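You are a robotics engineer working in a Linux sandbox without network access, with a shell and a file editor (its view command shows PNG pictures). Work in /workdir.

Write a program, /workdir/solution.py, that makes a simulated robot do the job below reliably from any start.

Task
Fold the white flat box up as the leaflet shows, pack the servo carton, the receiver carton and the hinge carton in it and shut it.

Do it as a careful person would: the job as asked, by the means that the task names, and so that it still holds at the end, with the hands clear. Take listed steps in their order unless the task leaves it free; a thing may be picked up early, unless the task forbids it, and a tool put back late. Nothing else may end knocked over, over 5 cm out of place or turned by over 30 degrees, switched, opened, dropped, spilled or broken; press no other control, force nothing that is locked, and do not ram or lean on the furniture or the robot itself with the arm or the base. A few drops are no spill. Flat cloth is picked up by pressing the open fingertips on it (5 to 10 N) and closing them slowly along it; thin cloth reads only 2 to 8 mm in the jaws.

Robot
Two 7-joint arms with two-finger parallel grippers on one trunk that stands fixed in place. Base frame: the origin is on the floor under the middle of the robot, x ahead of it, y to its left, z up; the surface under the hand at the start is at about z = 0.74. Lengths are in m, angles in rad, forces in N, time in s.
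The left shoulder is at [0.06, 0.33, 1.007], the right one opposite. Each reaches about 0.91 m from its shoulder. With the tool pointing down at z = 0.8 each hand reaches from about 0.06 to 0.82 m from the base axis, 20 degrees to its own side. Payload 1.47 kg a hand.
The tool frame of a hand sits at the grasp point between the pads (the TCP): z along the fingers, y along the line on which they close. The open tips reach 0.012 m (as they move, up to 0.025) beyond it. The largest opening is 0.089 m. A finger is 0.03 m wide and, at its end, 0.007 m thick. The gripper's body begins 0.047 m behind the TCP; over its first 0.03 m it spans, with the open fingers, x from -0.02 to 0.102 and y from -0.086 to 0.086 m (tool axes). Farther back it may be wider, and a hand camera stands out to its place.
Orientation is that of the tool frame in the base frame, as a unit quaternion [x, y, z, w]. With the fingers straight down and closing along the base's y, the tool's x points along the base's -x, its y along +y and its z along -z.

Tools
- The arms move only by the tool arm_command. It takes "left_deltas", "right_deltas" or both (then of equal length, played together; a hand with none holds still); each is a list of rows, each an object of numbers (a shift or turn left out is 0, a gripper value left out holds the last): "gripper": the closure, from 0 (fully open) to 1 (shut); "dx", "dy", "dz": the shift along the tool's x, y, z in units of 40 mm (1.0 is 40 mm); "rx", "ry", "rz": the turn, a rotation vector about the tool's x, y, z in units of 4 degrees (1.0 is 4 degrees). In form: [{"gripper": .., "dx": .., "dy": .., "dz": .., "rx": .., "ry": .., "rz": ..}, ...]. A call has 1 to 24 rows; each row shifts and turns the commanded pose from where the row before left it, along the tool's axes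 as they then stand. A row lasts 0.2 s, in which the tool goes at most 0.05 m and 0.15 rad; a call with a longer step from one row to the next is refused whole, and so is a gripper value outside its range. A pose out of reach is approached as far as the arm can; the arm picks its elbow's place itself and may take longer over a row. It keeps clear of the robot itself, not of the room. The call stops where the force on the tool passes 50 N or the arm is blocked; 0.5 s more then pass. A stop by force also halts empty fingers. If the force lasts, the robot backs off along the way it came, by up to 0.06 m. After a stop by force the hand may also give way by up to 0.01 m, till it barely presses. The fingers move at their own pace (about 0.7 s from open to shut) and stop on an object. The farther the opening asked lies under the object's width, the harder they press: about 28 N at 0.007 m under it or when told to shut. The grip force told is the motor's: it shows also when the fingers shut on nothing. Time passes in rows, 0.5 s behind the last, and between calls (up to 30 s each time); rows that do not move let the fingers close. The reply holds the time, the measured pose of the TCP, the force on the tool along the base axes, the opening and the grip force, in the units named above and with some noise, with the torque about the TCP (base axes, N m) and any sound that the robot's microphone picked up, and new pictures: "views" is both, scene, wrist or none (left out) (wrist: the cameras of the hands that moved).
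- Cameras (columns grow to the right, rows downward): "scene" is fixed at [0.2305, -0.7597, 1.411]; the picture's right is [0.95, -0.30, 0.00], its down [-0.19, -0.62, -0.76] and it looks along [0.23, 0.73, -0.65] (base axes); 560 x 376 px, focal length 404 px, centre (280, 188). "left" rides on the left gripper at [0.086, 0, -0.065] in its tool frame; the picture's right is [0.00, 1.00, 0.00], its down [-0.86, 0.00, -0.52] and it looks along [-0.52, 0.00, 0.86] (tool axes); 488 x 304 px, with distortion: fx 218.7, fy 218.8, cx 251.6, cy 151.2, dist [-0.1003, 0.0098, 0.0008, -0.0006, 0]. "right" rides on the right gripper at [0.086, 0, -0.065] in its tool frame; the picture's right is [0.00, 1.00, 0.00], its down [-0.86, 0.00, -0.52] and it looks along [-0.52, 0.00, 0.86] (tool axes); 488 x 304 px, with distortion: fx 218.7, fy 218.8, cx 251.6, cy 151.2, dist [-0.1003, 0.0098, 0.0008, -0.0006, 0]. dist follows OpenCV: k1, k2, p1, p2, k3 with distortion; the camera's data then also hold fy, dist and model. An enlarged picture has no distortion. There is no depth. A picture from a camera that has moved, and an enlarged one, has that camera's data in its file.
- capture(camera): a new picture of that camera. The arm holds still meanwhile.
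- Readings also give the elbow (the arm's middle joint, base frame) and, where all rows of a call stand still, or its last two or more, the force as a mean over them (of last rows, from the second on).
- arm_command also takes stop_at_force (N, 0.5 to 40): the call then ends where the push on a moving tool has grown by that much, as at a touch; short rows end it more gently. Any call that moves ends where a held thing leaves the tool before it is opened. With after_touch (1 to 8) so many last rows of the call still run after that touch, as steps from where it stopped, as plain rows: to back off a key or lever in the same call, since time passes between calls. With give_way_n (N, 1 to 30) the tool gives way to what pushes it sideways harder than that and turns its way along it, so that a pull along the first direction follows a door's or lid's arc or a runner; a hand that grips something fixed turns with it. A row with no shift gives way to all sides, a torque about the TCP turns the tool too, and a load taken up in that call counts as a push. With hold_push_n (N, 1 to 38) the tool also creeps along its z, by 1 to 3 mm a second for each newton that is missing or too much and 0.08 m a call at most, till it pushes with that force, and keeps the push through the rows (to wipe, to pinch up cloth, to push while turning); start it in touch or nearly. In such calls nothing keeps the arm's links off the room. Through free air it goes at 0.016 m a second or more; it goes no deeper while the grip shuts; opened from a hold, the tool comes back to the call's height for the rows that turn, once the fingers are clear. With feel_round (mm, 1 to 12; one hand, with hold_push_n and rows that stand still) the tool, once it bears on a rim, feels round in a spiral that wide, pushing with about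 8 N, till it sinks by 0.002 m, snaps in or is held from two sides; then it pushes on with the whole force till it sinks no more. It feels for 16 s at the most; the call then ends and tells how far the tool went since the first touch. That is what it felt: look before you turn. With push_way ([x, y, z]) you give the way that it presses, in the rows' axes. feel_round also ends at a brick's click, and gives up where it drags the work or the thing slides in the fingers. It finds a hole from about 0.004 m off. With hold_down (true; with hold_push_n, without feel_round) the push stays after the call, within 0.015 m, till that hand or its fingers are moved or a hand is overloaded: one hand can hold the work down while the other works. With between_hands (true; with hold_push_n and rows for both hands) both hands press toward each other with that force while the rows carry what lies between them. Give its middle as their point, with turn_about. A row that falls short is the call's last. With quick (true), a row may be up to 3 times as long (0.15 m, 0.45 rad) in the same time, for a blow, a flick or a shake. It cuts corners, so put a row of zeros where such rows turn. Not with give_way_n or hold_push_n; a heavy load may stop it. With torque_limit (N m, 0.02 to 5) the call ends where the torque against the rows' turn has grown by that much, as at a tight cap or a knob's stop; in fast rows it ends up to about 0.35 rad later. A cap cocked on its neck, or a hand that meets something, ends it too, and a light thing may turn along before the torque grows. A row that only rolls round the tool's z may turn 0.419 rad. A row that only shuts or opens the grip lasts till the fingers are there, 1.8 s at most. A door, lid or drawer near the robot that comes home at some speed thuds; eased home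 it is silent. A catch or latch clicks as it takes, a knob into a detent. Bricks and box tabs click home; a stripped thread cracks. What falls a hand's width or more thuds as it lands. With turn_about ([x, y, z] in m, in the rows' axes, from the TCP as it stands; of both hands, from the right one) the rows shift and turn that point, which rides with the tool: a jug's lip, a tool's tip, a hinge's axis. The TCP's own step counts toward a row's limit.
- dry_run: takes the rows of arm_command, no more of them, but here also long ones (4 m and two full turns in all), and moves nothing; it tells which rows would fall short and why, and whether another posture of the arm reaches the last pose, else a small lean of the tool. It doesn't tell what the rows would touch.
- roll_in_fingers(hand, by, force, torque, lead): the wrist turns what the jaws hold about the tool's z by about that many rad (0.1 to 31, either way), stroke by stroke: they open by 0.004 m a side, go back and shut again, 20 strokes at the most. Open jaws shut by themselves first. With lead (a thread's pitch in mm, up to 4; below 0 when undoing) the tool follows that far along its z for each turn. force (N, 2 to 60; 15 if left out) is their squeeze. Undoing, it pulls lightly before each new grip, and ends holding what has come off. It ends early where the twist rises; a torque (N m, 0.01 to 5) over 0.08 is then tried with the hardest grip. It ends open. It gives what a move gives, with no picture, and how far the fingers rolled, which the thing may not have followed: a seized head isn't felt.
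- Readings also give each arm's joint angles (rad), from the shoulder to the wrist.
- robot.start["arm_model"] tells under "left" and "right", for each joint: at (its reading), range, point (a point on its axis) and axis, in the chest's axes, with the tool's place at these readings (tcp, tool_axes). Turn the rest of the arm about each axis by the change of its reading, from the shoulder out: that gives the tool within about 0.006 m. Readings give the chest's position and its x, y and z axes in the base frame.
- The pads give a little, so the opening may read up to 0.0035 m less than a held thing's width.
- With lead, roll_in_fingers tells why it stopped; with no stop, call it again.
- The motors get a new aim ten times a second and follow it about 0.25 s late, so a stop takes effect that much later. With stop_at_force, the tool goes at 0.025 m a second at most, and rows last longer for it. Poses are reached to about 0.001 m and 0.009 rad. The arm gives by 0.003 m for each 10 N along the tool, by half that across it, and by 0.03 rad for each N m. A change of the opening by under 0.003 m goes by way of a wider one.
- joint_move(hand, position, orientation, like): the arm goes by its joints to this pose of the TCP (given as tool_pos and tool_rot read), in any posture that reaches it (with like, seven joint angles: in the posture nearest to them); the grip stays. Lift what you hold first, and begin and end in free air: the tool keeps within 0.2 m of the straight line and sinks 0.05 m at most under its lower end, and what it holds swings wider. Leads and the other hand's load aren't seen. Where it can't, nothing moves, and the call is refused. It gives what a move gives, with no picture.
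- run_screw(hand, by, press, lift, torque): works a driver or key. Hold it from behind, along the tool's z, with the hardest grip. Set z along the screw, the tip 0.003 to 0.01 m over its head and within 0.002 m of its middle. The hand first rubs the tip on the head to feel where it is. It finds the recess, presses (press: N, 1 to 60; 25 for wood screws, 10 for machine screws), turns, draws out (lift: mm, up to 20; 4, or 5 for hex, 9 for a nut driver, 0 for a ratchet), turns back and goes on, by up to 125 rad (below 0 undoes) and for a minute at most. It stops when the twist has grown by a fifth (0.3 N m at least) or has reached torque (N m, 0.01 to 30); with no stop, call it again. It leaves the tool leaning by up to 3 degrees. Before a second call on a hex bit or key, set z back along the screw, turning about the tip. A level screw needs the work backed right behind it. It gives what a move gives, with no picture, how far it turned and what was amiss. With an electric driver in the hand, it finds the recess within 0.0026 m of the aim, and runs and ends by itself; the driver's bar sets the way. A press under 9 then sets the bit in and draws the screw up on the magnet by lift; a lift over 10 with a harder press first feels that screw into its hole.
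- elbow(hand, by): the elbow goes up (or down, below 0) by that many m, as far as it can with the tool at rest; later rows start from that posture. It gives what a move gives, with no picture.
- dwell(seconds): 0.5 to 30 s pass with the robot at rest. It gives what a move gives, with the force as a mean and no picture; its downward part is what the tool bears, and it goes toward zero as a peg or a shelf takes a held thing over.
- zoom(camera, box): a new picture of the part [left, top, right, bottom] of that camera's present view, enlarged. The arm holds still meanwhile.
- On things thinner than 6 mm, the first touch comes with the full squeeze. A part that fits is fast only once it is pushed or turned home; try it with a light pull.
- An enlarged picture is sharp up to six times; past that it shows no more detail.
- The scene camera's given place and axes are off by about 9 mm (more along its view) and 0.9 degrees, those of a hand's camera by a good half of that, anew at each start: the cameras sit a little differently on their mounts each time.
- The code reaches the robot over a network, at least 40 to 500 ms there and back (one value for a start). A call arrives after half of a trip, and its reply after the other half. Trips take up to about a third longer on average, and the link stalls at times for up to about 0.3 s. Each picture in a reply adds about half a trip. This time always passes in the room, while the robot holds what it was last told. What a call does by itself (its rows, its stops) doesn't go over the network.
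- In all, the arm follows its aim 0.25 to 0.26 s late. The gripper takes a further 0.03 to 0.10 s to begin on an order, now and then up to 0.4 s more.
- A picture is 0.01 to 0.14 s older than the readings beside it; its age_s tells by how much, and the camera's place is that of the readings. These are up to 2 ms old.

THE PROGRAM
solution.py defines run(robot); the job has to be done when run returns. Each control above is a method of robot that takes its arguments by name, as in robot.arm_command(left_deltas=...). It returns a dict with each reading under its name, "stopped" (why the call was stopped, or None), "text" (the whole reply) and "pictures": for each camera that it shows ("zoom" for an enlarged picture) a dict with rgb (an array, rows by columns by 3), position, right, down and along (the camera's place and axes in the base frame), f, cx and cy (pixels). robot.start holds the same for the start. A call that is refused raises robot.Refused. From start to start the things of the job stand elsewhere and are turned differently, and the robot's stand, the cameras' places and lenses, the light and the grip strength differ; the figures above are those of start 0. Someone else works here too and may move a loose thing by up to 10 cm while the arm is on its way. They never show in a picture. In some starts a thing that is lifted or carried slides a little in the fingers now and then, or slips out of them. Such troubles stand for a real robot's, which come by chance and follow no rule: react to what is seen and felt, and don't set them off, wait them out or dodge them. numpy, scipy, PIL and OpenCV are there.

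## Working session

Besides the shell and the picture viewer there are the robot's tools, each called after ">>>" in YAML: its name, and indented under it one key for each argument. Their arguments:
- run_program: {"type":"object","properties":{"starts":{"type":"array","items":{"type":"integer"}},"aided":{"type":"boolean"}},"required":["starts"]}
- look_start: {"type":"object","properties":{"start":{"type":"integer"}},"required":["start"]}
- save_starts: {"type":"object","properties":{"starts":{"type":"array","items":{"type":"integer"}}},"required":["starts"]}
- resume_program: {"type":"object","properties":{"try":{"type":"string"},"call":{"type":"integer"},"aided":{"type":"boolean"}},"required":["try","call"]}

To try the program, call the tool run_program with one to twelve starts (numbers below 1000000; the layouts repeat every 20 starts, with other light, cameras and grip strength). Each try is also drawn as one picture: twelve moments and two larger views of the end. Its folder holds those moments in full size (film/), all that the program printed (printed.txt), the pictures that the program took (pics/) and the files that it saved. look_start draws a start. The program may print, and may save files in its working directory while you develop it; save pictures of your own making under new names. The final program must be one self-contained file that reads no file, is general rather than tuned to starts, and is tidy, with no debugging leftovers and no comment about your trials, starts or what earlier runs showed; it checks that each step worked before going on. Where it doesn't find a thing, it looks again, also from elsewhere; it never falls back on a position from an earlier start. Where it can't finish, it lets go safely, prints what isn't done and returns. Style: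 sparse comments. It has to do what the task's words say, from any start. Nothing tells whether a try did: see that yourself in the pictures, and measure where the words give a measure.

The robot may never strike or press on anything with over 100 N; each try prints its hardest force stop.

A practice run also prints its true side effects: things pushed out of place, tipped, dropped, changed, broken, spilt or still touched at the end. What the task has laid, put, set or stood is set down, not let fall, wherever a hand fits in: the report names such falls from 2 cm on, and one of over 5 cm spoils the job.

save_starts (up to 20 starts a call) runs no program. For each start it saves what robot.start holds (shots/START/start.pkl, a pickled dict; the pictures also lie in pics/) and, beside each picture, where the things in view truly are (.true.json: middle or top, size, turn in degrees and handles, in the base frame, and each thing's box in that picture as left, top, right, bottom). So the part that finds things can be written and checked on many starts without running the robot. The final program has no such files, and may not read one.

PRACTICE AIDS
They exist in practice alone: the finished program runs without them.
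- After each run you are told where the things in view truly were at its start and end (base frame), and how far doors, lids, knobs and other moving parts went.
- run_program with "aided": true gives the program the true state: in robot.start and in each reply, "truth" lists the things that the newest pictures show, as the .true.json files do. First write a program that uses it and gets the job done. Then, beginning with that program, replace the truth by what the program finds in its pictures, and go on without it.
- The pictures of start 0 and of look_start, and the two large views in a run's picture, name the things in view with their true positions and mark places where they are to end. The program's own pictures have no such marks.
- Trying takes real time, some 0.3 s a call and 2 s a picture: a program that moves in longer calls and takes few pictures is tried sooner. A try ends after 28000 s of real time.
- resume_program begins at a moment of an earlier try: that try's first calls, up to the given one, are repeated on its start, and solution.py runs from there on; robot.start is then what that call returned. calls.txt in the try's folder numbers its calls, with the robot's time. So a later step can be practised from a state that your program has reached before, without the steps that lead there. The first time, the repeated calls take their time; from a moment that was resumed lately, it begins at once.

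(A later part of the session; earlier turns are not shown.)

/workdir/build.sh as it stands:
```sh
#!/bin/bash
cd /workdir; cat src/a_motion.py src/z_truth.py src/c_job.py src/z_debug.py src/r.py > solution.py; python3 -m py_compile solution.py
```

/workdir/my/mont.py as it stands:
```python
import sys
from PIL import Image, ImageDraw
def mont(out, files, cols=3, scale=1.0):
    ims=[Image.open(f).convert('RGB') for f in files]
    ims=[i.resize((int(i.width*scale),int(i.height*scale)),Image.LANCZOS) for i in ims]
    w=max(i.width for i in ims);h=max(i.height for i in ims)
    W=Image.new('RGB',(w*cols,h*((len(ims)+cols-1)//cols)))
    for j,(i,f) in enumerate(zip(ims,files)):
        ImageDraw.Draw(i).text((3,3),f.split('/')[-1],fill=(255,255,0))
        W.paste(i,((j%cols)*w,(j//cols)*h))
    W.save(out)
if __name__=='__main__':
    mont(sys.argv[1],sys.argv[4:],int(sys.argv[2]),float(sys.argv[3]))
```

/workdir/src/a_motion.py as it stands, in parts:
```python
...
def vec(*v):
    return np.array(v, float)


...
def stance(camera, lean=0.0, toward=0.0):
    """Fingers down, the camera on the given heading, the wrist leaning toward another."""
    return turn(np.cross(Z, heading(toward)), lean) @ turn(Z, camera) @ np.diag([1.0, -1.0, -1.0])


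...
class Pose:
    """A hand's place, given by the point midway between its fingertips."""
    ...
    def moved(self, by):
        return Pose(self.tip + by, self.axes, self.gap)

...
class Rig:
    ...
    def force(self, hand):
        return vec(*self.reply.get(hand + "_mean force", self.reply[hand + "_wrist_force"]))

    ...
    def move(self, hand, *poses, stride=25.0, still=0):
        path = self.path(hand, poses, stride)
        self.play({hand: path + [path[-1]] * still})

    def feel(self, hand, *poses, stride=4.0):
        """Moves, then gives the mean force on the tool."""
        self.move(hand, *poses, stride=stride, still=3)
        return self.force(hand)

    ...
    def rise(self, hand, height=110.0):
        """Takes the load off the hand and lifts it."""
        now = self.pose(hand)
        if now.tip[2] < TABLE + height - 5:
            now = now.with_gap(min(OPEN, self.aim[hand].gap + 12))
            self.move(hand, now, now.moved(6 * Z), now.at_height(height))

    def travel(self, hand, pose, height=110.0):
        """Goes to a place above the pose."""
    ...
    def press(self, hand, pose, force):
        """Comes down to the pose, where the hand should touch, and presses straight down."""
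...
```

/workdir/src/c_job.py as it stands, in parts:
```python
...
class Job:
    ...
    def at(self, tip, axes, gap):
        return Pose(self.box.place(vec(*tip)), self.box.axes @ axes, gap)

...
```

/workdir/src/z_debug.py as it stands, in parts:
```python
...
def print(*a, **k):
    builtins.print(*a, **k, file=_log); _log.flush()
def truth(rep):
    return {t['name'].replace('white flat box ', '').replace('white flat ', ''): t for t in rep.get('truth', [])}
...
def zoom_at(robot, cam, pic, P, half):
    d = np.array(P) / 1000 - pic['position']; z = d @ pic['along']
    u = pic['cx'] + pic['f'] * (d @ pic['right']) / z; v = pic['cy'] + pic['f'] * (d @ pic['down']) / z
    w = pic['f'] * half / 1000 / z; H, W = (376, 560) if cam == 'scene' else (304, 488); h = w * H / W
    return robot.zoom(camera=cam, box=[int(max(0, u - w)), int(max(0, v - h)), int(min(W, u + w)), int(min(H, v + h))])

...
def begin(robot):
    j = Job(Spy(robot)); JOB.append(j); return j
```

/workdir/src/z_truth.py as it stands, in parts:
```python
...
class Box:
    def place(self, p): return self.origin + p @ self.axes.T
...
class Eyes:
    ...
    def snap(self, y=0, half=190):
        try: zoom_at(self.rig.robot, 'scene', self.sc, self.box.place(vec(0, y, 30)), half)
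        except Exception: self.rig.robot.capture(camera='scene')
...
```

```bash
cd /workdir
grep "roll_front\|click\|press_front" runs/031*/log.txt | tail -24; sed -n '/\[13[0-9]\]/,/\[148\]/p' runs/037_start4/log.txt; ls runs/037_start4/film; grep -n "^16[0-9]" runs/037_start4/calls.txt | cut -c1-100
```

```text
[97] roll_front:8  l (0.3,108.5,76.6) g3 F(-1.3,2.8,-1.6) fw=59 iw=40 wt=2 box=497,-52,-2
[98] roll_front:9  l (-0.1,131.5,55.9) g89 F(-0.0,0.1,-0.0) fw=27 iw=61 wt=3
[99] roll_front:12  l (20.5,57.8,84.3) g89 F(-0.8,2.7,0.6) fw=84 lfe=89 rfe=89
[100] roll_front:14  l (20.1,72.4,67.4) g45 F(-0.8,2.2,0.7) wt=4
[101] roll_front:15  l (20.7,64.1,51.6) g45 F(0.4,1.1,0.9) fw=86 iw=100 wt=8
[102] roll_front:17  l (20.3,64.5,40.5) g42 F(-0.5,0.2,2.0) fw=87 iw=112 wt=10
[103] roll_front:17  l (20.2,67.5,32.8) g48 F(0.4,-0.8,2.2) fw=86 iw=120 wt=9
[104] roll_front:17  l (20.4,69.9,26.7) g26 F(-0.2,-1.8,4.0) fw=90 iw=134 lfe=90 rfe=90 rs=88 wt=13
[105] roll_front:18  l (20.7,70.7,23.5) g23 F(-3.1,-0.5,10.3) iw=132 wt=21
[106] roll_front:19  l (21.2,73.4,21.3) g18 F(-0.1,-3.3,5.0) iw=130 ls=89 wt=33
[107] roll_front:20  l (21.1,76.5,19.5) g12 F(0.6,-3.7,2.8) fw=91 iw=126 rs=89 wt=48
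[108] roll_front:23  l (20.4,77.3,18.4) g21 F(0.6,-3.1,0.8) fw=90 iw=125 wt=43
[109] roll_front:24  l (25.1,76.9,30.3) g21 F(-1.0,-3.4,0.7) wt=42
[110] roll_front:25  l (25.1,76.6,29.2) g13 F(-0.9,-3.8,2.1) wt=48
[111] roll_front:26  l (25.8,78.4,20.4) g10 F(1.3,-3.7,13.0) iw=120 wt=59
   NOTE 112 ['heard: click, click']
[112] roll_front:26  l (24.7,79.1,16.9) g10 F(0.4,-3.5,24.4) iw=96 wt=85 box=496,-51,-2
[113] roll_front:26  l (24.2,79.3,15.6) g10 F(-1.9,-4.2,38.9) iw=88 wt=92
[114] roll_front:27  l (25.5,79.6,16.5) g10 F(1.1,-1.6,3.4) iw=90 ls=90 rs=90 wt=91
[115] roll_front:28  l (25.9,78.3,21.9) g39 F(0.1,-0.1,0.0) wt=89
[120] press_front:5  l (0.2,78.7,55.8) g0 F(-0.4,0.6,8.3) 
[121] press_front:5  l (0.5,77.3,55.7) g0 F(-1.5,0.8,20.9) 
[122] press_front:5  l (0.5,77.3,55.5) g0 F(-1.6,0.7,35.2) 
[130] raise_panel:5 look 24 
[132] catch_edge:8  l (0.1,176.2,3.6) g40 F(-0.7,0.7,2.3) 
[133] catch_edge:16  l (1.4,166.5,3.2) g42 F(-0.6,13.9,2.4) box=406,-299,4
[134] catch_edge:26  l (2.1,144.7,45.6) g42 F(-2.0,11.8,10.2) iw=41 wt=13 box=406,-300,4
[136] raise_panel:10 look 25 iw=16 wt=1
[138] raise_panel:18  l (0.6,98.1,38.5) g41 F(-0.3,4.4,0.8) fw=8 iw=112 wt=14
[139] raise_panel:25  l (0.7,94.4,36.7) g41 F(-0.5,3.9,0.8) iw=118 wt=13
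[144] hover:2 jump l fw=1 iw=68 wt=3
[145] hover:3 look 26 
[149] roll_front:8  l (-0.2,107.5,77.1) g3 F(-1.5,2.8,-2.1) fw=61 iw=39 wt=1 box=406,-299,4
[150] roll_front:9  l (0.4,130.6,56.4) g89 F(-0.1,0.0,-0.1) fw=28 iw=59
[151] roll_front:10 look 27 
[152] roll_front:12  l (19.9,58.0,84.4) g89 F(1.0,2.4,-1.5) fw=84 lfe=89 rfe=89
[153] roll_front:14  l (19.4,71.7,67.4) g44 F(-0.1,1.7,0.8) fw=85 wt=2 box=407,-299,4
[154] roll_front:15  l (20.3,62.9,51.5) g44 F(-0.1,1.1,1.9) fw=88 iw=100 wt=7
[155] roll_front:17  l (19.7,63.4,40.3) g42 F(0.3,0.6,1.6) iw=112 wt=9
[156] roll_front:17  l (19.8,65.6,32.8) g36 F(0.4,-2.2,2.1) fw=90 iw=122 lfe=90 rfe=90 wt=10
[157] roll_front:17  l (19.9,68.3,31.2) g29 F(0.0,-1.9,7.5) iw=125 rs=85 wt=14
[158] roll_front:18  l (19.7,70.4,28.4) g24 F(-3.0,2.7,13.9) iw=127 rs=86 wt=21
[159] roll_front:19  l (19.9,73.2,25.9) g19 F(-0.6,-2.5,9.8) iw=125 ls=87 rs=87 wt=35
[160] roll_front:20  l (19.9,77.9,22.3) g10 F(-0.5,-0.3,7.8) fw=91 iw=124 wt=53
[161] roll_front:23  l (19.4,76.9,20.0) g20 F(-0.1,-2.2,2.5) fw=90 iw=121 ls=88 rs=88 wt=46
[162] roll_front:24  l (22.7,76.0,30.7) g20 F(-1.6,-2.9,0.7) iw=122 wt=43
[163] roll_front:25  l (23.1,77.5,29.3) g12 F(-3.1,-0.8,2.4) iw=123 wt=51
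[164] roll_front:26  l (24.5,78.4,21.2) g10 F(-1.6,1.0,12.7) iw=120 wt=58
[165] roll_front:26  l (24.1,78.2,19.4) g10 F(2.2,-2.6,23.4) iw=119 wt=59 box=407,-298,4
[166] roll_front:26  l (23.6,78.4,17.8) g10 F(1.9,-2.2,34.9) iw=109 wt=70
[167] roll_front:26  l (23.4,78.3,17.4) g10 F(-0.1,0.6,40.2) 
[168] roll_front:27  l (23.1,78.6,17.7) g10 F(-1.0,-0.1,1.7) iw=110 wt=69
[169] roll_front:28  l (24.3,76.8,23.4) g40 F(-0.3,-1.7,1.6) fw=88 iw=103 wt=54
[172] hover:2 jump l fw=52 iw=75 lfe=88 rfe=87 wt=38 box=406,-298,4
[173] hover:3 look 28 
[176] park:2 jump r box=407,-298,4
[177] hover:2 jump l 
[178] hover:3 look 29 
[179] park:2 jump l 
[181] hover:2 jump r 
[182] hover:3 look 30 
[184] hold:6  r (-0.4,-23.2,2.8) g71 F(-1.3,-0.1,10.0) 
[186] drag:10  r (2.1,59.1,0.7) g72 F(-0.1,-3.1,7.9) fw=50 iw=74 box=410,-232,1
[188] drag:13 look 31 box=410,-231,1
[190] hover:2 jump r 
[191] hover:3 look 32 
[193] hold:6  r (1.1,-24.6,2.9) g71 F(-1.1,-1.9,10.1) 
[195] drag:10  r (-1.7,-9.1,2.5) g71 F(0.8,-3.2,8.3) box=408,-218,1
[197] drag:13 look 33 
[197] run:5 FRONT DONE 
[199] fold_lid:2 jump r 
[201] hover:2 jump l 
[202] hover:3 look 34 
[204] hold:6  l (0.3,-189.1,10.0) g50 F(0.6,-1.5,3.9) 
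[205] hold:6  l (-0.1,-188.9,9.8) g51 F(0.5,-0.9,11.7) box=408,-217,1
[206] hold:6  l (-0.5,-189.0,9.6) g52 F(-1.6,0.5,20.2) 
[207] hold:6  l (-0.9,-189.0,9.6) g52 F(0.1,-3.2,22.8) 
[208] hold:6  l (-1.1,-188.8,9.7) g52 F(0.6,-1.5,25.8) 
[209] raise_panel:4 jump r 
[210] raise_panel:5 look 35 
[212] catch_edge:8  r (-123.4,-203.3,3.6) g40 F(-0.8,0.9,3.0) 
[213] catch_edge:16  r (-112.4,-200.9,3.7) g42 F(-12.3,-2.3,0.6) box=410,-216,1
[214] catch_edge:26  r (-97.0,-201.1,34.6) g43 F(-14.5,1.4,8.5) rlw=45 box=412,-216,1
[216] raise_panel:10 look 36 rlw=19
[219] raise_panel:18  r (-39.1,-249.9,18.6) g41 F(-1.3,0.0,2.9) rlw=157
[220] raise_panel:25  r (-38.4,-250.0,16.8) g41 F(-1.0,0.2,3.0) rlw=161
[225] hover:2 jump r rlw=94
[226] hover:3 look 37 
[228] raise_panel:4 jump r 
[229] raise_panel:5 look 38 
[231] catch_edge:8  r (125.2,-202.7,3.4) g40 F(-0.6,0.3,2.5) 
[232] catch_edge:16  r (112.8,-202.5,4.1) g43 F(10.9,-1.0,-0.1) llw=1 box=410,-216,1
[233] catch_edge:26  r (98.4,-202.5,35.0) g43 F(10.3,-0.1,4.6) llw=46
[235] raise_panel:10 look 39 llw=20
[238] raise_panel:18  r (41.2,-250.6,19.1) g41 F(0.5,0.1,3.9) llw=155
[239] raise_panel:25  r (39.8,-250.6,13.8) g41 F(-0.0,0.3,3.3) llw=165
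[244] hover:2 jump r llw=96
[245] hover:3 look 40 
[247] raise_panel:4 jump r 
[248] raise_panel:5 look 41 
[250] catch_edge:8  r (0.8,-318.2,3.6) g40 F(-0.7,0.7,1.9) 
[251] catch_edge:16  r (1.1,-308.5,5.8) g43 F(-0.5,-17.0,0.2) lf=3 box=410,-214,1
[252] catch_edge:26  r (1.1,-293.5,36.2) g42 F(-4.7,-13.9,10.1) lf=48
[254] raise_panel:10 look 42 lf=21
[256] raise_panel:18  r (0.5,-262.3,36.8) g41 F(0.4,-3.3,-1.4) lf=101
[257] raise_panel:25  r (0.6,-259.6,36.1) g41 F(0.0,-3.6,-0.5) lf=105
[261] hover:2 jump l lf=55
[262] hover:3 look 43 
[264] hold:6  l (-0.7,-9.6,6.8) g71 F(-0.2,-0.2,4.6) 
[265] hold:6  l (-2.1,-10.1,6.6) g64 F(-2.1,0.6,16.3) box=411,-214,1
[266] hold:6  l (-2.2,-10.4,5.6) g73 F(-1.0,-1.3,16.7) 
[267] hold:6  l (-2.4,-10.3,5.6) g74 F(-1.0,-1.7,18.9) 
[270] hover:2 jump r 
[271] hover:3 look 44 
[275] raise_back:11  r (0.3,-265.2,126.2) g3 F(1.9,2.7,-2.3) bw=22 l=10 lf=46 box=411,-214,0
[276] raise_back:12  r (-0.0,-168.8,208.5) g3 F(1.4,2.0,-5.9) bw=58 lfe=87 l=8 lf=35 box=410,-215,0
[278] raise_back:14  r (0.8,-258.0,140.3) g50 F(-0.0,-0.2,-0.1) bw=22 lf=46 box=411,-215,0
[280] raise_back:16 look 45 
[282] raise_back:18  r (-0.5,-58.9,179.4) g0 F(0.1,-0.8,0.1) bw=90 lbe=90 l=11 rbe=90 box=411,-214,0
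[284] raise_back:20  r (1.2,-233.5,103.5) g0 F(0.2,-0.3,-0.1) bw=40 lbe=88 l=0 rbe=87
[287] hover:2 jump l 
[288] hover:3 look 46 
[288] run:6 LID FOLDED 
[290] pack:7 jump l 
[291] pack:8 look 47 
[293] pack:8 look 48 
[295] pack:11  l (-75.0,276.8,3.6) g36 F(0.2,0.3,0.1) 
[297] pack:13 look 49 
[299] pack:15 look 50 
[301] pack:18  l (-45.5,-23.6,6.7) g36 F(-0.0,0.1,-0.3) 
[302] pack:19  l (-45.4,-23.7,6.8) g46 F(0.2,0.0,0.1) 
[304] pack:7 jump l 
[305] pack:8 look 51 
[307] pack:8 look 52 
[309] pack:11  l (24.7,228.4,4.2) g36 F(0.1,0.1,0.0) 
[311] pack:13 look 53 
[313] pack:15 look 54 
[315] pack:18  l (46.9,-24.7,8.1) g36 F(0.0,-0.2,-0.1) 
[316] pack:19  l (46.2,-24.1,7.2) g46 F(-0.1,0.1,0.0) 
[319] pack:7 jump l 
[320] pack:8 look 55 
[322] pack:8 look 56 
[324] pack:11  l (-139.9,158.1,3.8) g32 F(-0.0,-0.0,-0.2) 
[326] pack:13 look 57 
[328] pack:15 look 58 
[330] pack:18  l (0.2,26.5,7.4) g32 F(0.1,-0.4,0.4) fw=47 iw=81 wt=39
[331] pack:19  l (-0.0,25.9,6.7) g42 F(0.0,-0.6,0.7) fw=42 iw=82
[334] hover:2 jump l fw=41 iw=75 wt=38
[335] hover:3 look 59 
[335] run:7 PACKED 
[337] hover:2 jump l 
[338] hover:3 look 60 
[340] press_front:5  l (-0.5,83.9,57.1) g0 F(-0.3,1.6,9.0) fw=38 iw=83 ls=91 rs=91 wt=43
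[341] press_front:5  l (-0.3,87.1,55.1) g0 F(-1.9,4.4,19.1) fw=35 iw=82 wt=45 tilt=2
[342] shut:7  r (-0.4,-114.5,148.4) g89 F(0.2,-0.3,-0.1) bw=83 fw=33 iw=81 l=5 rbe=89 wt=46 box=412,-215,0 tilt=4
[343] shut:9  r (-0.7,-62.8,107.6) g89 F(0.3,-1.0,1.2) bw=90 fw=31 lbe=90 l=28 rbe=90 wt=47 box=412,-216,0 tilt=2
[344] shut:10  r (0.6,-58.6,81.4) g89 F(0.1,-0.7,1.7) fw=30 l=48 tilt=0
[345] shut:11  r (0.2,-50.1,69.3) g89 F(-0.6,-2.8,2.3) l=57
[346] shut:12 look 61 
[347] shut:13  l (-0.2,151.3,89.7) g0 F(-0.3,0.3,0.1) fw=41 iw=75 wt=38 box=412,-214,0
[348] shut:15  r (0.7,-47.4,64.0) g89 F(0.3,0.1,1.7) iw=74 l=65 box=412,-213,0
[349] shut:16 look 62 
[350] shut:17  l (0.9,98.9,116.0) g0 F(0.1,-0.2,-0.2) 
[351] shut:19  l (-0.4,90.4,88.4) g0 F(-0.6,0.6,0.7) bw=88 lfe=88 l=69 lf=66 box=412,-216,0
[351] shut:19  r (1.1,-49.7,64.1) g89 F(0.4,-0.3,0.2) 
[352] shut:19  l (0.7,78.9,81.8) g0 F(0.7,2.6,0.2) bw=87 l=70 lf=89 box=412,-217,0
[352] shut:19  r (1.3,-50.6,64.2) g89 F(-0.3,-2.6,1.1) 
[353] shut:19  l (0.8,70.3,80.5) g0 F(-0.0,3.7,-0.1) bw=86 fw=42 lf=105 rbe=89
[353] shut:19  r (1.6,-51.1,64.7) g89 F(-1.2,-3.8,2.1) 
[354] shut:19  l (0.8,66.4,80.9) g0 F(0.9,3.6,-0.0) lf=112
[354] shut:19  r (1.8,-51.2,65.1) g89 F(-1.4,-3.8,2.9) 
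[355] shut:24  l (-0.1,73.2,68.0) g0 F(0.5,2.8,-0.1) bw=88 l=74 lf=108 rbe=90
[355] shut:24  r (0.9,-47.2,62.1) g89 F(0.2,-2.5,2.5) 
[356] shut:24  l (0.3,76.7,61.1) g0 F(0.1,2.5,0.3) bw=86 fw=41 iw=80 l=80 lf=100 rbe=89 wt=39
[356] shut:24  r (0.8,-46.8,58.6) g89 F(0.2,-2.6,3.8) 
[357] shut:25  l (0.8,100.9,69.6) g0 F(0.0,0.1,-0.3) bw=87 iw=74 lbe=89 lfe=86 l=81 lf=87 rfe=86 wt=38 box=411,-214,0
[358] shut:26  r (-0.3,-45.3,50.9) g89 F(0.6,-0.3,1.6) bw=88 lbe=90 l=90 lf=82 rbe=90 box=411,-213,0
[360] shut:28  l (-0.4,55.4,58.7) g0 F(0.1,0.2,0.9) l=92 lf=81
[362] shut:30  r (0.0,-52.1,68.1) g89 F(-0.1,-0.3,0.2) l=93 lf=80
[364] park:2 jump r ls=90 rs=90
[365] shut:33  box=411,-214,0
[367] hover:2 jump l 
[368] hover:3 look 63 
[369] hover:2 jump l 
[370] hover:3 look 64 
[371] hover:2 jump l 
[372] hover:3 look 65 
[373] park:2 jump l 
[374] run:11  
00_0s.png
01_23s.png
02_57s.png
03_84s.png
04_121s.png
05_154s.png
06_219s.png
07_276s.png
08_381s.png
09_477s.png
10_623s.png
11_677s.png
160:160 304.9 s arm_command
161:161 307.0 s arm_command
162:162 309.6 s arm_command
163:163 311.1 s arm_command
164:164 312.9 s arm_command
165:165 314.8 s arm_command
166:166 316.6 s arm_command
167:167 318.1 s arm_command
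168:168 320.2 s arm_command
169:169 321.8 s arm_command
```

```bash
cd /workdir && cat > src/r.py <<'E'
def fine(j, tag=''):
    T = truth(j.rig.robot.last)
    print('     ', tag, {n: T[n]['now'] for n in ('front wall', 'wall top', 'inner wall', 'left side', 'right side') if n in T}, 'grip', j.rig.reply['left_gripper_force'], j.rig.reply['left_finger_gap'], 'M', j.rig.reply['left_moment'])
def run(robot):
    j = begin(robot); rig = j.rig; hand = 'left'
    tilted = stance(0, 45, 180)
    rig.aim[hand] = j.at((25, 78.6, 28), tilted, 8.5)
    rig.press(hand, j.at((25, 78.6, 18), tilted, 8.5), 39); fine(j)
    pic = rig.robot.capture(camera='right')['pictures']['right']
    zoom_at(rig.robot, 'right', pic, j.box.place(vec(0, 75, 30)), 100)
    zoom_at(rig.robot, 'right', pic, j.box.place(vec(-50, 75, 3)), 35)
    zoom_at(rig.robot, 'right', pic, j.box.place(vec(-20, 75, 55)), 45)
    j.eyes.snap(75, 70)
    a = rig.aim[hand]
    for dy in (2, 4, 0, -3):
        rig.feel(hand, a.moved(dy * Y)); fine(j, dy)
    rig.feel(hand, Pose(a.tip, a.axes, 0)); fine(j, 'shut')
E
./build.sh
```

```text
(no output)
```

>>> resume_program:
  try: "037_start4"
  call: 163
  aided: true

```text
start 4: the program ran to its end; ended at 327 s after 15 calls; force stops 0; side effects: parcel is still touched; parcel front is still touched; parcel roll is still touched; parcel inner is still touched; picture: runs/039_start4/film.png
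truly, at the start (base frame, m): white flat box middle [0.414, -0.258, 0.741], turned -174.0 degrees; servo carton middle [0.335, 0.062, 0.75], turned 119.0 degrees; white flat box inside top [0.414, -0.26, 0.743], turned -174.0 degrees; receiver carton middle [0.434, 0.014, 0.749], turned 90.0 degrees; hinge carton middle [0.27, -0.056, 0.749], turned 179.0 degrees; white flat box back wall middle [0.426, -0.366, 0.741], turned to -0.0 degrees (shut 90.0, open 0.0); white flat box left back ear middle [0.548, -0.352, 0.741], turned to 0.0 degrees (shut 90.0, open 0.0); white flat box left side middle [0.536, -0.245, 0.741], turned to 0.0 degrees (shut 90.0, open 0.0); white flat box lid middle [0.437, -0.468, 0.741], turned to 0.0 degrees (shut 90.0, open 0.0); white flat box right back ear middle [0.303, -0.378, 0.741], turned to 0.0 degrees (shut 90.0, open 0.0); white flat box right side middle [0.291, -0.271, 0.741], turned to 0.0 degrees (shut 90.0, open 0.0); wing rib middle [0.488, 0.104, 0.761], turned -90.0 degrees; wing rib middle [0.483, 0.132, 0.761], turned -90.0 degrees; aileron servo middle [0.327, 0.155, 0.756], turned -82.0 degrees; white flat box left lid wing middle [0.549, -0.459, 0.741], turned to 0.0 degrees (shut 90.0, open 0.0); white flat box front wall middle [0.402, -0.15, 0.741], turned to -0.0 degrees (shut 90.0, open 0.0)
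truly, at the end (base frame, m): white flat box middle [0.407, -0.298, 0.741], turned -176.0 degrees; servo carton middle [0.335, 0.062, 0.75], turned 119.0 degrees; white flat box inside top [0.407, -0.3, 0.743], turned -176.0 degrees; receiver carton middle [0.434, 0.014, 0.749], turned 90.0 degrees; hinge carton middle [0.27, -0.056, 0.749], turned 179.0 degrees; white flat box inner wall middle [0.402, -0.223, 0.77], turned to 107.6 degrees (shut 90.0, open 0.0); white flat box front wall middle [0.402, -0.217, 0.768], turned to 89.8 degrees (shut 90.0, open 0.0); white flat box wall top middle [0.402, -0.22, 0.796], turned to 72.5 degrees (shut 90.0, open 0.0); white flat box left front ear middle [0.469, -0.216, 0.769], turned to 89.6 degrees (shut 90.0, open 0.0); white flat box right front ear middle [0.334, -0.224, 0.769], turned to 89.6 degrees (shut 90.0, open 0.0); white flat box back wall middle [0.413, -0.406, 0.742], turned to 0.1 degrees (shut 90.0, open 0.0); white flat box right back ear middle [0.344, -0.382, 0.769], turned to 86.9 degrees (shut 90.0, open 0.0); white flat box left back ear middle [0.479, -0.373, 0.769], turned to 88.1 degrees (shut 90.0, open 0.0); white flat box right side middle [0.31, -0.304, 0.768], turned to 88.5 degrees (shut 90.0, open 0.0); white flat box left side middle [0.504, -0.292, 0.768], turned to 88.5 degrees (shut 90.0, open 0.0); white flat box lid middle [0.42, -0.509, 0.742], turned to -0.2 degrees (shut 90.0, open 0.0)
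truly, parts that move: white flat box back wall turns from 90 (shut) to 0 (open) degrees: -0 at the start, -0 to 0.2 on the way, 0.1 at the end; white flat box left back ear turns from 90 (shut) to 0 (open) degrees: 0 at the start, -69.8 to 153.3 on the way, 88.1 at the end; white flat box left side turns from 90 (shut) to 0 (open) degrees: 0 at the start, 0 to 158.4 on the way, 88.5 at the end; white flat box lid turns from 90 (shut) to 0 (open) degrees: 0 at the start, -0.2 to 0 on the way, -0.2 at the end; white flat box right back ear turns from 90 (shut) to 0 (open) degrees: 0 at the start, -59.6 to 151.3 on the way, 86.9 at the end; white flat box right side turns from 90 (shut) to 0 (open) degrees: 0 at the start, 0 to 155.2 on the way, 88.5 at the end; white flat box left lid wing turns from 90 (shut) to 0 (open) degrees: 0 at the start, 0 to 0 on the way, 0 at the end; white flat box front wall turns from 90 (shut) to 0 (open) degrees: -0 at the start, -0.1 to 90.6 on the way, 89.8 at the end
```

```bash
cd /workdir && d=$(ls -d runs/* | tail -1); cat $d/log.txt; python3 my/mont.py my/m.png 2 1.3 $d/pics/*zoom.png
```

```text
[2] run:4  l (23.3,78.4,20.9) g10 F(-1.9,1.9,13.5) fw=90 iw=120 lbe=88 lfe=90 ls=88 rbe=87 rfe=90 rs=88 wt=58 box=407,-299,4
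[3] run:4  l (22.8,78.5,19.7) g10 F(2.6,-3.5,22.8) iw=119 wt=59 box=407,-298,4
[4] run:4  l (22.5,78.4,17.6) g10 F(2.2,-2.3,34.4) iw=109 wt=70
[5] run:4  l (22.4,78.4,17.2) g10 F(0.1,1.0,40.2) 
       {'front wall': 89.8, 'wall top': 69.5, 'inner wall': 109.0, 'left side': 88.3, 'right side': 88.3} grip 6.0 0.0105 M [0.36, 1.42, 0.66]
[11] run:12  l (22.3,78.5,17.0) g11 F(1.0,-3.1,39.2) 
      2 {'front wall': 89.8, 'wall top': 69.6, 'inner wall': 109.0, 'left side': 88.3, 'right side': 88.3} grip 5.8 0.0108 M [0.17, 1.87, 0.17]
[12] run:12  l (22.3,78.6,17.0) g11 F(2.5,-6.1,37.6) 
      4 {'front wall': 89.8, 'wall top': 69.6, 'inner wall': 108.9, 'left side': 88.3, 'right side': 88.3} grip 6.1 0.0108 M [0.3, 1.52, 0.42]
[13] run:12  l (22.3,78.7,16.7) g11 F(-1.0,2.5,39.4) 
      0 {'front wall': 89.9, 'wall top': 69.6, 'inner wall': 108.9, 'left side': 88.3, 'right side': 88.3} grip 6.8 0.0108 M [0.05, 1.54, 0.33]
[14] run:12  l (22.3,78.5,16.7) g10 F(-2.3,7.4,41.3) 
      -3 {'front wall': 89.9, 'wall top': 69.6, 'inner wall': 108.9, 'left side': 88.3, 'right side': 88.3} grip 5.7 0.0104 M [0.04, 1.59, 0.26]
[15] run:13  l (22.2,79.1,16.4) g10 F(-1.2,3.5,39.9) iw=108 wt=72
      shut {'front wall': 89.9, 'wall top': 72.1, 'inner wall': 108.0, 'left side': 88.4, 'right side': 88.4} grip 26.5 0.0098 M [0.19, 2.86, -1.3]
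```

View /workdir/my/m.png

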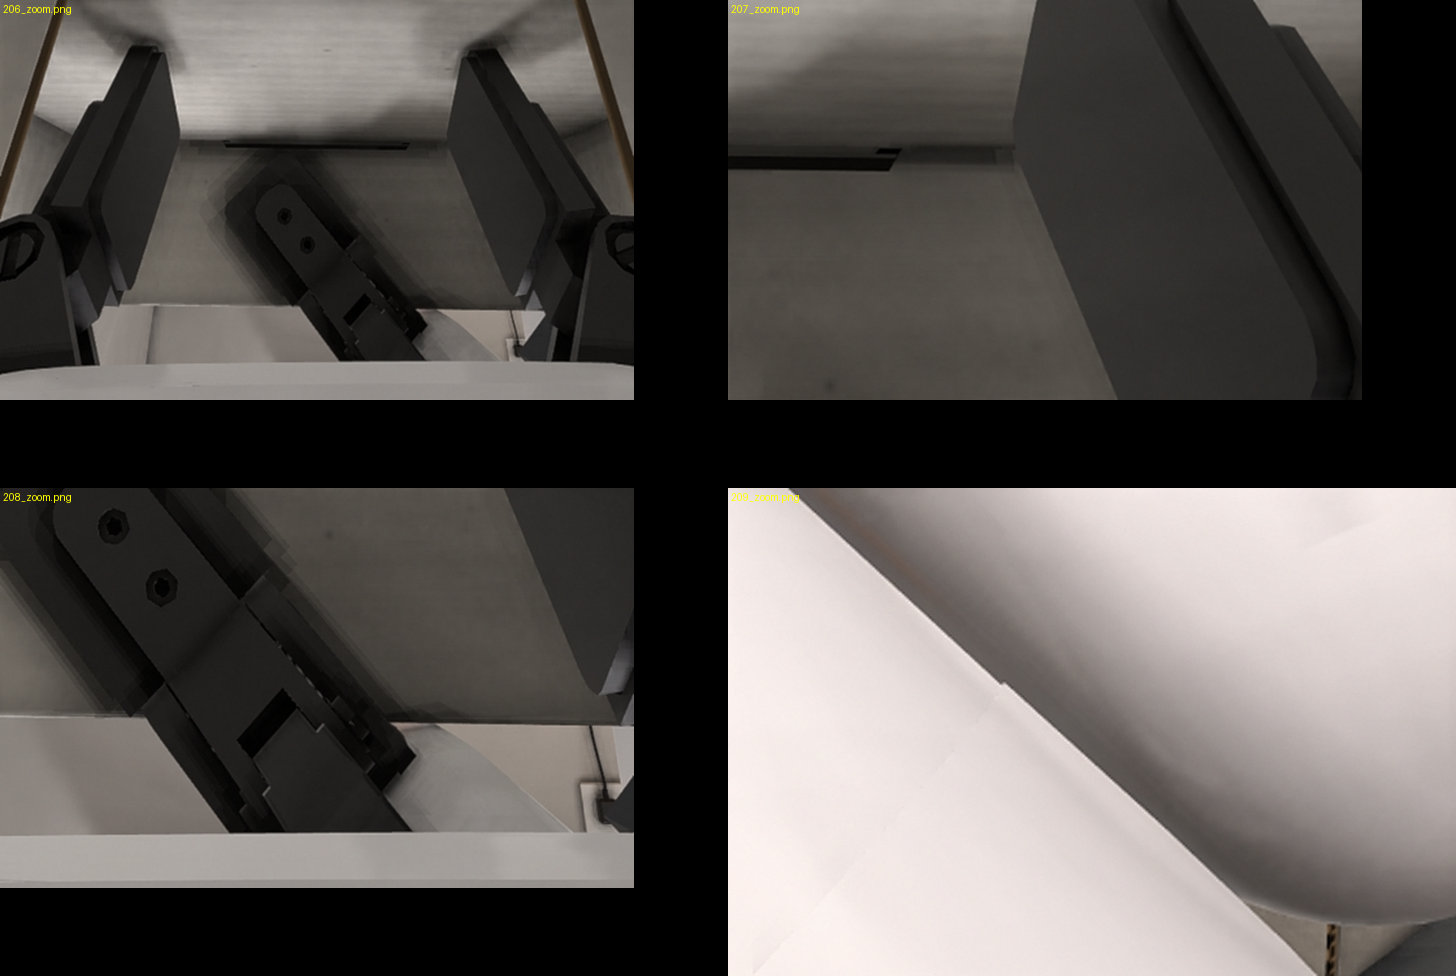

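```bash
cd /workdir && sed -n '1,/crease_inner\|look 24/p' runs/037_start4/log.txt | grep " ls=\| rs=" | cut -c1-150 | tail -22; echo; sed -n '1,/roll_front/p' runs/031*/log.txt | grep " ls=\| rs=" | cut -c1-150 | tail -9
cat > src/r.py <<'E'
def fine(j, tag=''):
    T = truth(j.rig.robot.last)
    print('     ', tag, {n: T[n]['now'] for n in ('front wall', 'wall top', 'inner wall', 'left side', 'right side') if n in T}, j.rig.force('left'))
def run(robot):
    j = begin(robot); rig = j.rig; hand = 'left'
    tilted = stance(0, 45, 180)
    rig.aim[hand] = j.at((25, 78.6, 28), tilted, 8.5)
    rig.rise('right', 130); rig.rise('right')
    rig.travel('right', j.at((0, -50, 0), stance(-90, 25, -90), 40))
    rig.press(hand, j.at((25, 78.6, 18), tilted, 8.5), 36); fine(j)
    for sx in (1, -1):
        pose = lambda x: j.at((sx * (x - 20), -45, 35), stance(-90, 25, -90), 40)
        rig.travel('right', pose(112))
        rig.move('right', pose(112))
        for x in (100, 98, 96, 94):
            rig.feel('right', pose(x)); fine(j)
        rig.move('right', pose(108)); fine(j)
    rig.rise('right')
E
./build.sh
```

```text
[46] catch_edge:16  r (-109.0,32.7,7.9) g72 F(-10.3,-0.1,-0.3) rs=3 box=409,-295,4
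[47] catch_edge:26  r (-89.0,32.6,45.7) g73 F(-9.9,-0.9,5.8) rs=50 box=409,-294,4
[49] raise_panel:10 look 12 rs=22
[52] raise_panel:18  r (-39.5,-34.8,28.7) g42 F(-8.2,-0.9,13.4) rbe=-25 rfe=-25 rs=146
[53] raise_panel:25  r (-37.0,-34.6,24.1) g41 F(-6.9,1.6,14.1) rbe=-53 rfe=-53 rs=154 box=410,-294,4
[58] hover:2 jump r rbe=-30 rfe=-30 rs=90
[65] catch_edge:16  r (124.4,31.4,4.2) g42 F(10.8,-1.1,0.1) ls=1 rs=89 box=406,-295,4
[66] catch_edge:26  r (105.6,31.4,42.5) g42 F(10.0,-1.3,4.9) ls=48 box=405,-295,4
[68] raise_panel:10 look 15 ls=21
[71] raise_panel:18  r (43.8,-34.9,31.4) g41 F(3.8,0.3,9.0) lbe=-11 lfe=-11 ls=140
[72] raise_panel:25  r (43.8,-35.2,26.4) g42 F(6.5,0.4,12.0) lbe=-25 lfe=-25 ls=146
[73] raise_panel:25  r (43.5,-35.1,21.8) g42 F(8.1,0.4,13.2) lbe=-44 lfe=-44 ls=151
[78] hover:2 jump r lbe=-36 lfe=-36 ls=92
[84] fold_ear:12  r (62.4,-49.7,10.0) g0 F(-0.5,-0.7,-0.1) lbe=153 ls=87
[92] fold_ear:12  r (-61.7,-49.0,10.7) g0 F(0.6,-0.4,0.2) rbe=151 rs=87
[97] hover:2 jump r rbe=87 rs=86
[118] hover:2 jump l lfe=88 ls=86
[121] fold_ear:12  l (-61.4,48.8,10.5) g0 F(0.5,0.6,-0.2) rfe=151 rs=85
[126] hover:2 jump l rfe=87 rs=84

[38] raise_panel:25  r (43.7,-35.1,21.9) g42 F(8.1,-1.6,13.2) lbe=-44 lfe=-44 ls=152
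[43] hover:2 jump r lbe=-37 lfe=-37 ls=92
[45] fold_ear:12  r (62.0,-49.4,10.3) g0 F(-0.5,-0.4,-0.1) lbe=152 ls=88
[52] fold_ear:12  r (-61.9,-48.7,9.8) g0 F(0.3,-0.6,0.3) rbe=152 rs=88
[58] park:2 jump l rbe=88 rs=87
[68] fold_ear:12  l (62.5,49.0,9.9) g0 F(-0.4,0.1,0.1) lfe=153 ls=89
[73] hover:2 jump l lfe=88 ls=88
[75] fold_ear:12  l (-61.9,48.4,9.6) g0 F(0.6,0.5,0.1) rfe=153 rs=88
[80] raise_panel:4 jump l rfe=88 rs=87
```

>>> resume_program:
  try: "037_start4"
  call: 163
  aided: true

```text
start 4: the program ran to its end; ended at 348 s after 25 calls; force stops 0; side effects: parcel front is still touched; parcel roll is still touched; parcel inner is still touched; picture: runs/040_start4/film.png
truly, at the start (base frame, m): white flat box middle [0.414, -0.258, 0.741], turned -174.0 degrees; servo carton middle [0.335, 0.062, 0.75], turned 119.0 degrees; white flat box inside top [0.414, -0.26, 0.743], turned -174.0 degrees; receiver carton middle [0.434, 0.014, 0.749], turned 90.0 degrees; hinge carton middle [0.27, -0.056, 0.749], turned 179.0 degrees; white flat box back wall middle [0.426, -0.366, 0.741], turned to -0.0 degrees (shut 90.0, open 0.0); white flat box left back ear middle [0.548, -0.352, 0.741], turned to 0.0 degrees (shut 90.0, open 0.0); white flat box left side middle [0.536, -0.245, 0.741], turned to 0.0 degrees (shut 90.0, open 0.0); white flat box lid middle [0.437, -0.468, 0.741], turned to 0.0 degrees (shut 90.0, open 0.0); white flat box right back ear middle [0.303, -0.378, 0.741], turned to 0.0 degrees (shut 90.0, open 0.0); white flat box right side middle [0.291, -0.271, 0.741], turned to 0.0 degrees (shut 90.0, open 0.0); wing rib middle [0.488, 0.104, 0.761], turned -90.0 degrees; wing rib middle [0.483,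 0.132, 0.761], turned -90.0 degrees; aileron servo middle [0.327, 0.155, 0.756], turned -82.0 degrees; white flat box left lid wing middle [0.549, -0.459, 0.741], turned to 0.0 degrees (shut 90.0, open 0.0); white flat box front wall middle [0.402, -0.15, 0.741], turned to -0.0 degrees (shut 90.0, open 0.0)
truly, at the end (base frame, m): white flat box middle [0.409, -0.299, 0.743], turned -177.0 degrees; servo carton middle [0.335, 0.062, 0.75], turned 119.0 degrees; white flat box inside top [0.409, -0.301, 0.745], turned -177.0 degrees; receiver carton middle [0.434, 0.014, 0.749], turned 90.0 degrees; hinge carton middle [0.27, -0.056, 0.749], turned 179.0 degrees; white flat box inner wall middle [0.404, -0.224, 0.768], turned to 91.1 degrees (shut 90.0, open 0.0); white flat box front wall middle [0.404, -0.217, 0.768], turned to 89.5 degrees (shut 90.0, open 0.0); white flat box wall top middle [0.404, -0.22, 0.795], turned to 89.4 degrees (shut 90.0, open 0.0); white flat box right front ear middle [0.338, -0.224, 0.767], turned to 89.6 degrees (shut 90.0, open 0.0); white flat box right back ear middle [0.347, -0.382, 0.77], turned to 86.7 degrees (shut 90.0, open 0.0); white flat box right side middle [0.313, -0.304, 0.77], turned to 91.4 degrees (shut 90.0, open 0.0); white flat box left side middle [0.504, -0.293, 0.77], turned to 91.4 degrees (shut 90.0, open 0.0); white flat box back wall middle [0.415, -0.407, 0.744], turned to -1.5 degrees (shut 90.0, open 0.0); white flat box left back ear middle [0.48, -0.374, 0.77], turned to 88.0 degrees (shut 90.0, open 0.0); white flat box right lid wing middle [0.309, -0.52, 0.743], turned to 0.0 degrees (shut 90.0, open 0.0); white flat box lid middle [0.421, -0.51, 0.743], turned to -0.5 degrees (shut 90.0,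 open 0.0)
truly, parts that move: white flat box back wall turns from 90 (shut) to 0 (open) degrees: -0 at the start, -2 to 0.2 on the way, -1.5 at the end; white flat box left back ear turns from 90 (shut) to 0 (open) degrees: 0 at the start, 0 to 88.2 on the way, 88 at the end; white flat box left side turns from 90 (shut) to 0 (open) degrees: 0 at the start, 0 to 91.5 on the way, 91.4 at the end; white flat box lid turns from 90 (shut) to 0 (open) degrees: 0 at the start, -1 to 0 on the way, -0.5 at the end; white flat box right back ear turns from 90 (shut) to 0 (open) degrees: 0 at the start, 0 to 86.9 on the way, 86.7 at the end; white flat box right side turns from 90 (shut) to 0 (open) degrees: 0 at the start, 0 to 91.4 on the way, 91.4 at the end; white flat box left lid wing turns from 90 (shut) to 0 (open) degrees: 0 at the start, 0 to 0 on the way, 0 at the end; white flat box front wall turns from 90 (shut) to 0 (open) degrees: -0 at the start, -0 to 90.5 on the way, 89.5 at the end
```

```bash
cd /workdir && d=$(ls -d runs/* | tail -1); cat $d/log.txt | cut -c1-170
```

```text
[4] run:5 jump r fw=90 iw=121 lbe=88 ls=88 rbe=87 rs=88 wt=56 box=408,-299,3
[5] run:6  l (24.3,77.3,21.4) g10 F(0.7,0.2,11.3) iw=120 wt=59 box=409,-300,3
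[6] run:6  l (23.7,77.7,19.0) g10 F(1.8,-0.2,22.7) bw=-1 iw=116 wt=63 tilt=1
   NOTE 7 ['heard: click, click']
[7] run:6  l (23.4,78.0,16.4) g10 F(3.1,-1.3,30.9) bw=-2 iw=99 ls=89 l=-1 rs=89 wt=81 tilt=2
[8] run:6  l (23.1,77.9,15.6) g10 F(0.2,1.8,36.4) iw=96 wt=85
       {'front wall': 89.6, 'wall top': 84.7, 'inner wall': 95.8, 'left side': 88.9, 'right side': 88.9} [ 0.1  1.8 36.4]
[9] run:9 jump r iw=95 box=408,-300,3 tilt=1
[11] run:12  r (80.2,-45.7,35.5) g40 F(0.3,0.1,0.2) iw=94 wt=86
       {'front wall': 89.6, 'wall top': 86.3, 'inner wall': 94.2, 'left side': 89.0, 'right side': 89.0} [ 0.3  1.6 35.4]
[12] run:12  r (78.4,-45.9,35.5) g40 F(2.3,-0.3,-0.4) iw=93 ls=90 wt=87
       {'front wall': 89.6, 'wall top': 87.2, 'inner wall': 93.3, 'left side': 89.6, 'right side': 89.0} [ 0.   1.6 35.5]
[13] run:12  r (77.0,-46.4,35.6) g41 F(2.9,-0.6,-0.7) ls=91 wt=88
       {'front wall': 89.6, 'wall top': 87.9, 'inner wall': 92.6, 'left side': 91.0, 'right side': 89.1} [ 0.1  1.6 34.9]
[14] run:12  r (76.1,-46.5,36.1) g41 F(4.8,-1.7,-1.1) iw=92 ls=92 box=407,-300,2 tilt=2
       {'front wall': 89.6, 'wall top': 88.3, 'inner wall': 92.2, 'left side': 91.5, 'right side': 89.1} [-0.3  2.1 35. ]
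       {'front wall': 89.6, 'wall top': 88.4, 'inner wall': 92.1, 'left side': 91.4, 'right side': 89.1} [ 0.5  2.  34.7]
[18] run:9 jump r bw=-1 ls=91 wt=89 box=407,-300,3 tilt=1
[20] run:12  r (-79.8,-44.7,35.4) g40 F(0.2,0.0,-0.2) 
       {'front wall': 89.5, 'wall top': 89.0, 'inner wall': 91.5, 'left side': 91.4, 'right side': 89.1} [ 0.7  0.7 35. ]
[21] run:12  r (-78.3,-45.0,35.0) g40 F(-2.5,-0.1,0.6) iw=91 l=0 rs=90 box=408,-300,3
       {'front wall': 89.5, 'wall top': 89.1, 'inner wall': 91.4, 'left side': 91.4, 'right side': 89.7} [ 0.4  0.  34.4]
[22] run:12  r (-77.5,-45.0,35.3) g40 F(-3.3,0.5,0.1) 
       {'front wall': 89.5, 'wall top': 89.2, 'inner wall': 91.3, 'left side': 91.4, 'right side': 90.0} [ 0.2  0.4 34.6]
[23] run:12  r (-75.2,-45.2,35.3) g40 F(-4.7,-0.1,0.5) rs=91 box=409,-299,3
       {'front wall': 89.5, 'wall top': 89.3, 'inner wall': 91.2, 'left side': 91.4, 'right side': 91.3} [ 0.3  0.4 34.9]
       {'front wall': 89.6, 'wall top': 89.3, 'inner wall': 91.2, 'left side': 91.4, 'right side': 91.4} [-1.2  1.4 34.8]
```

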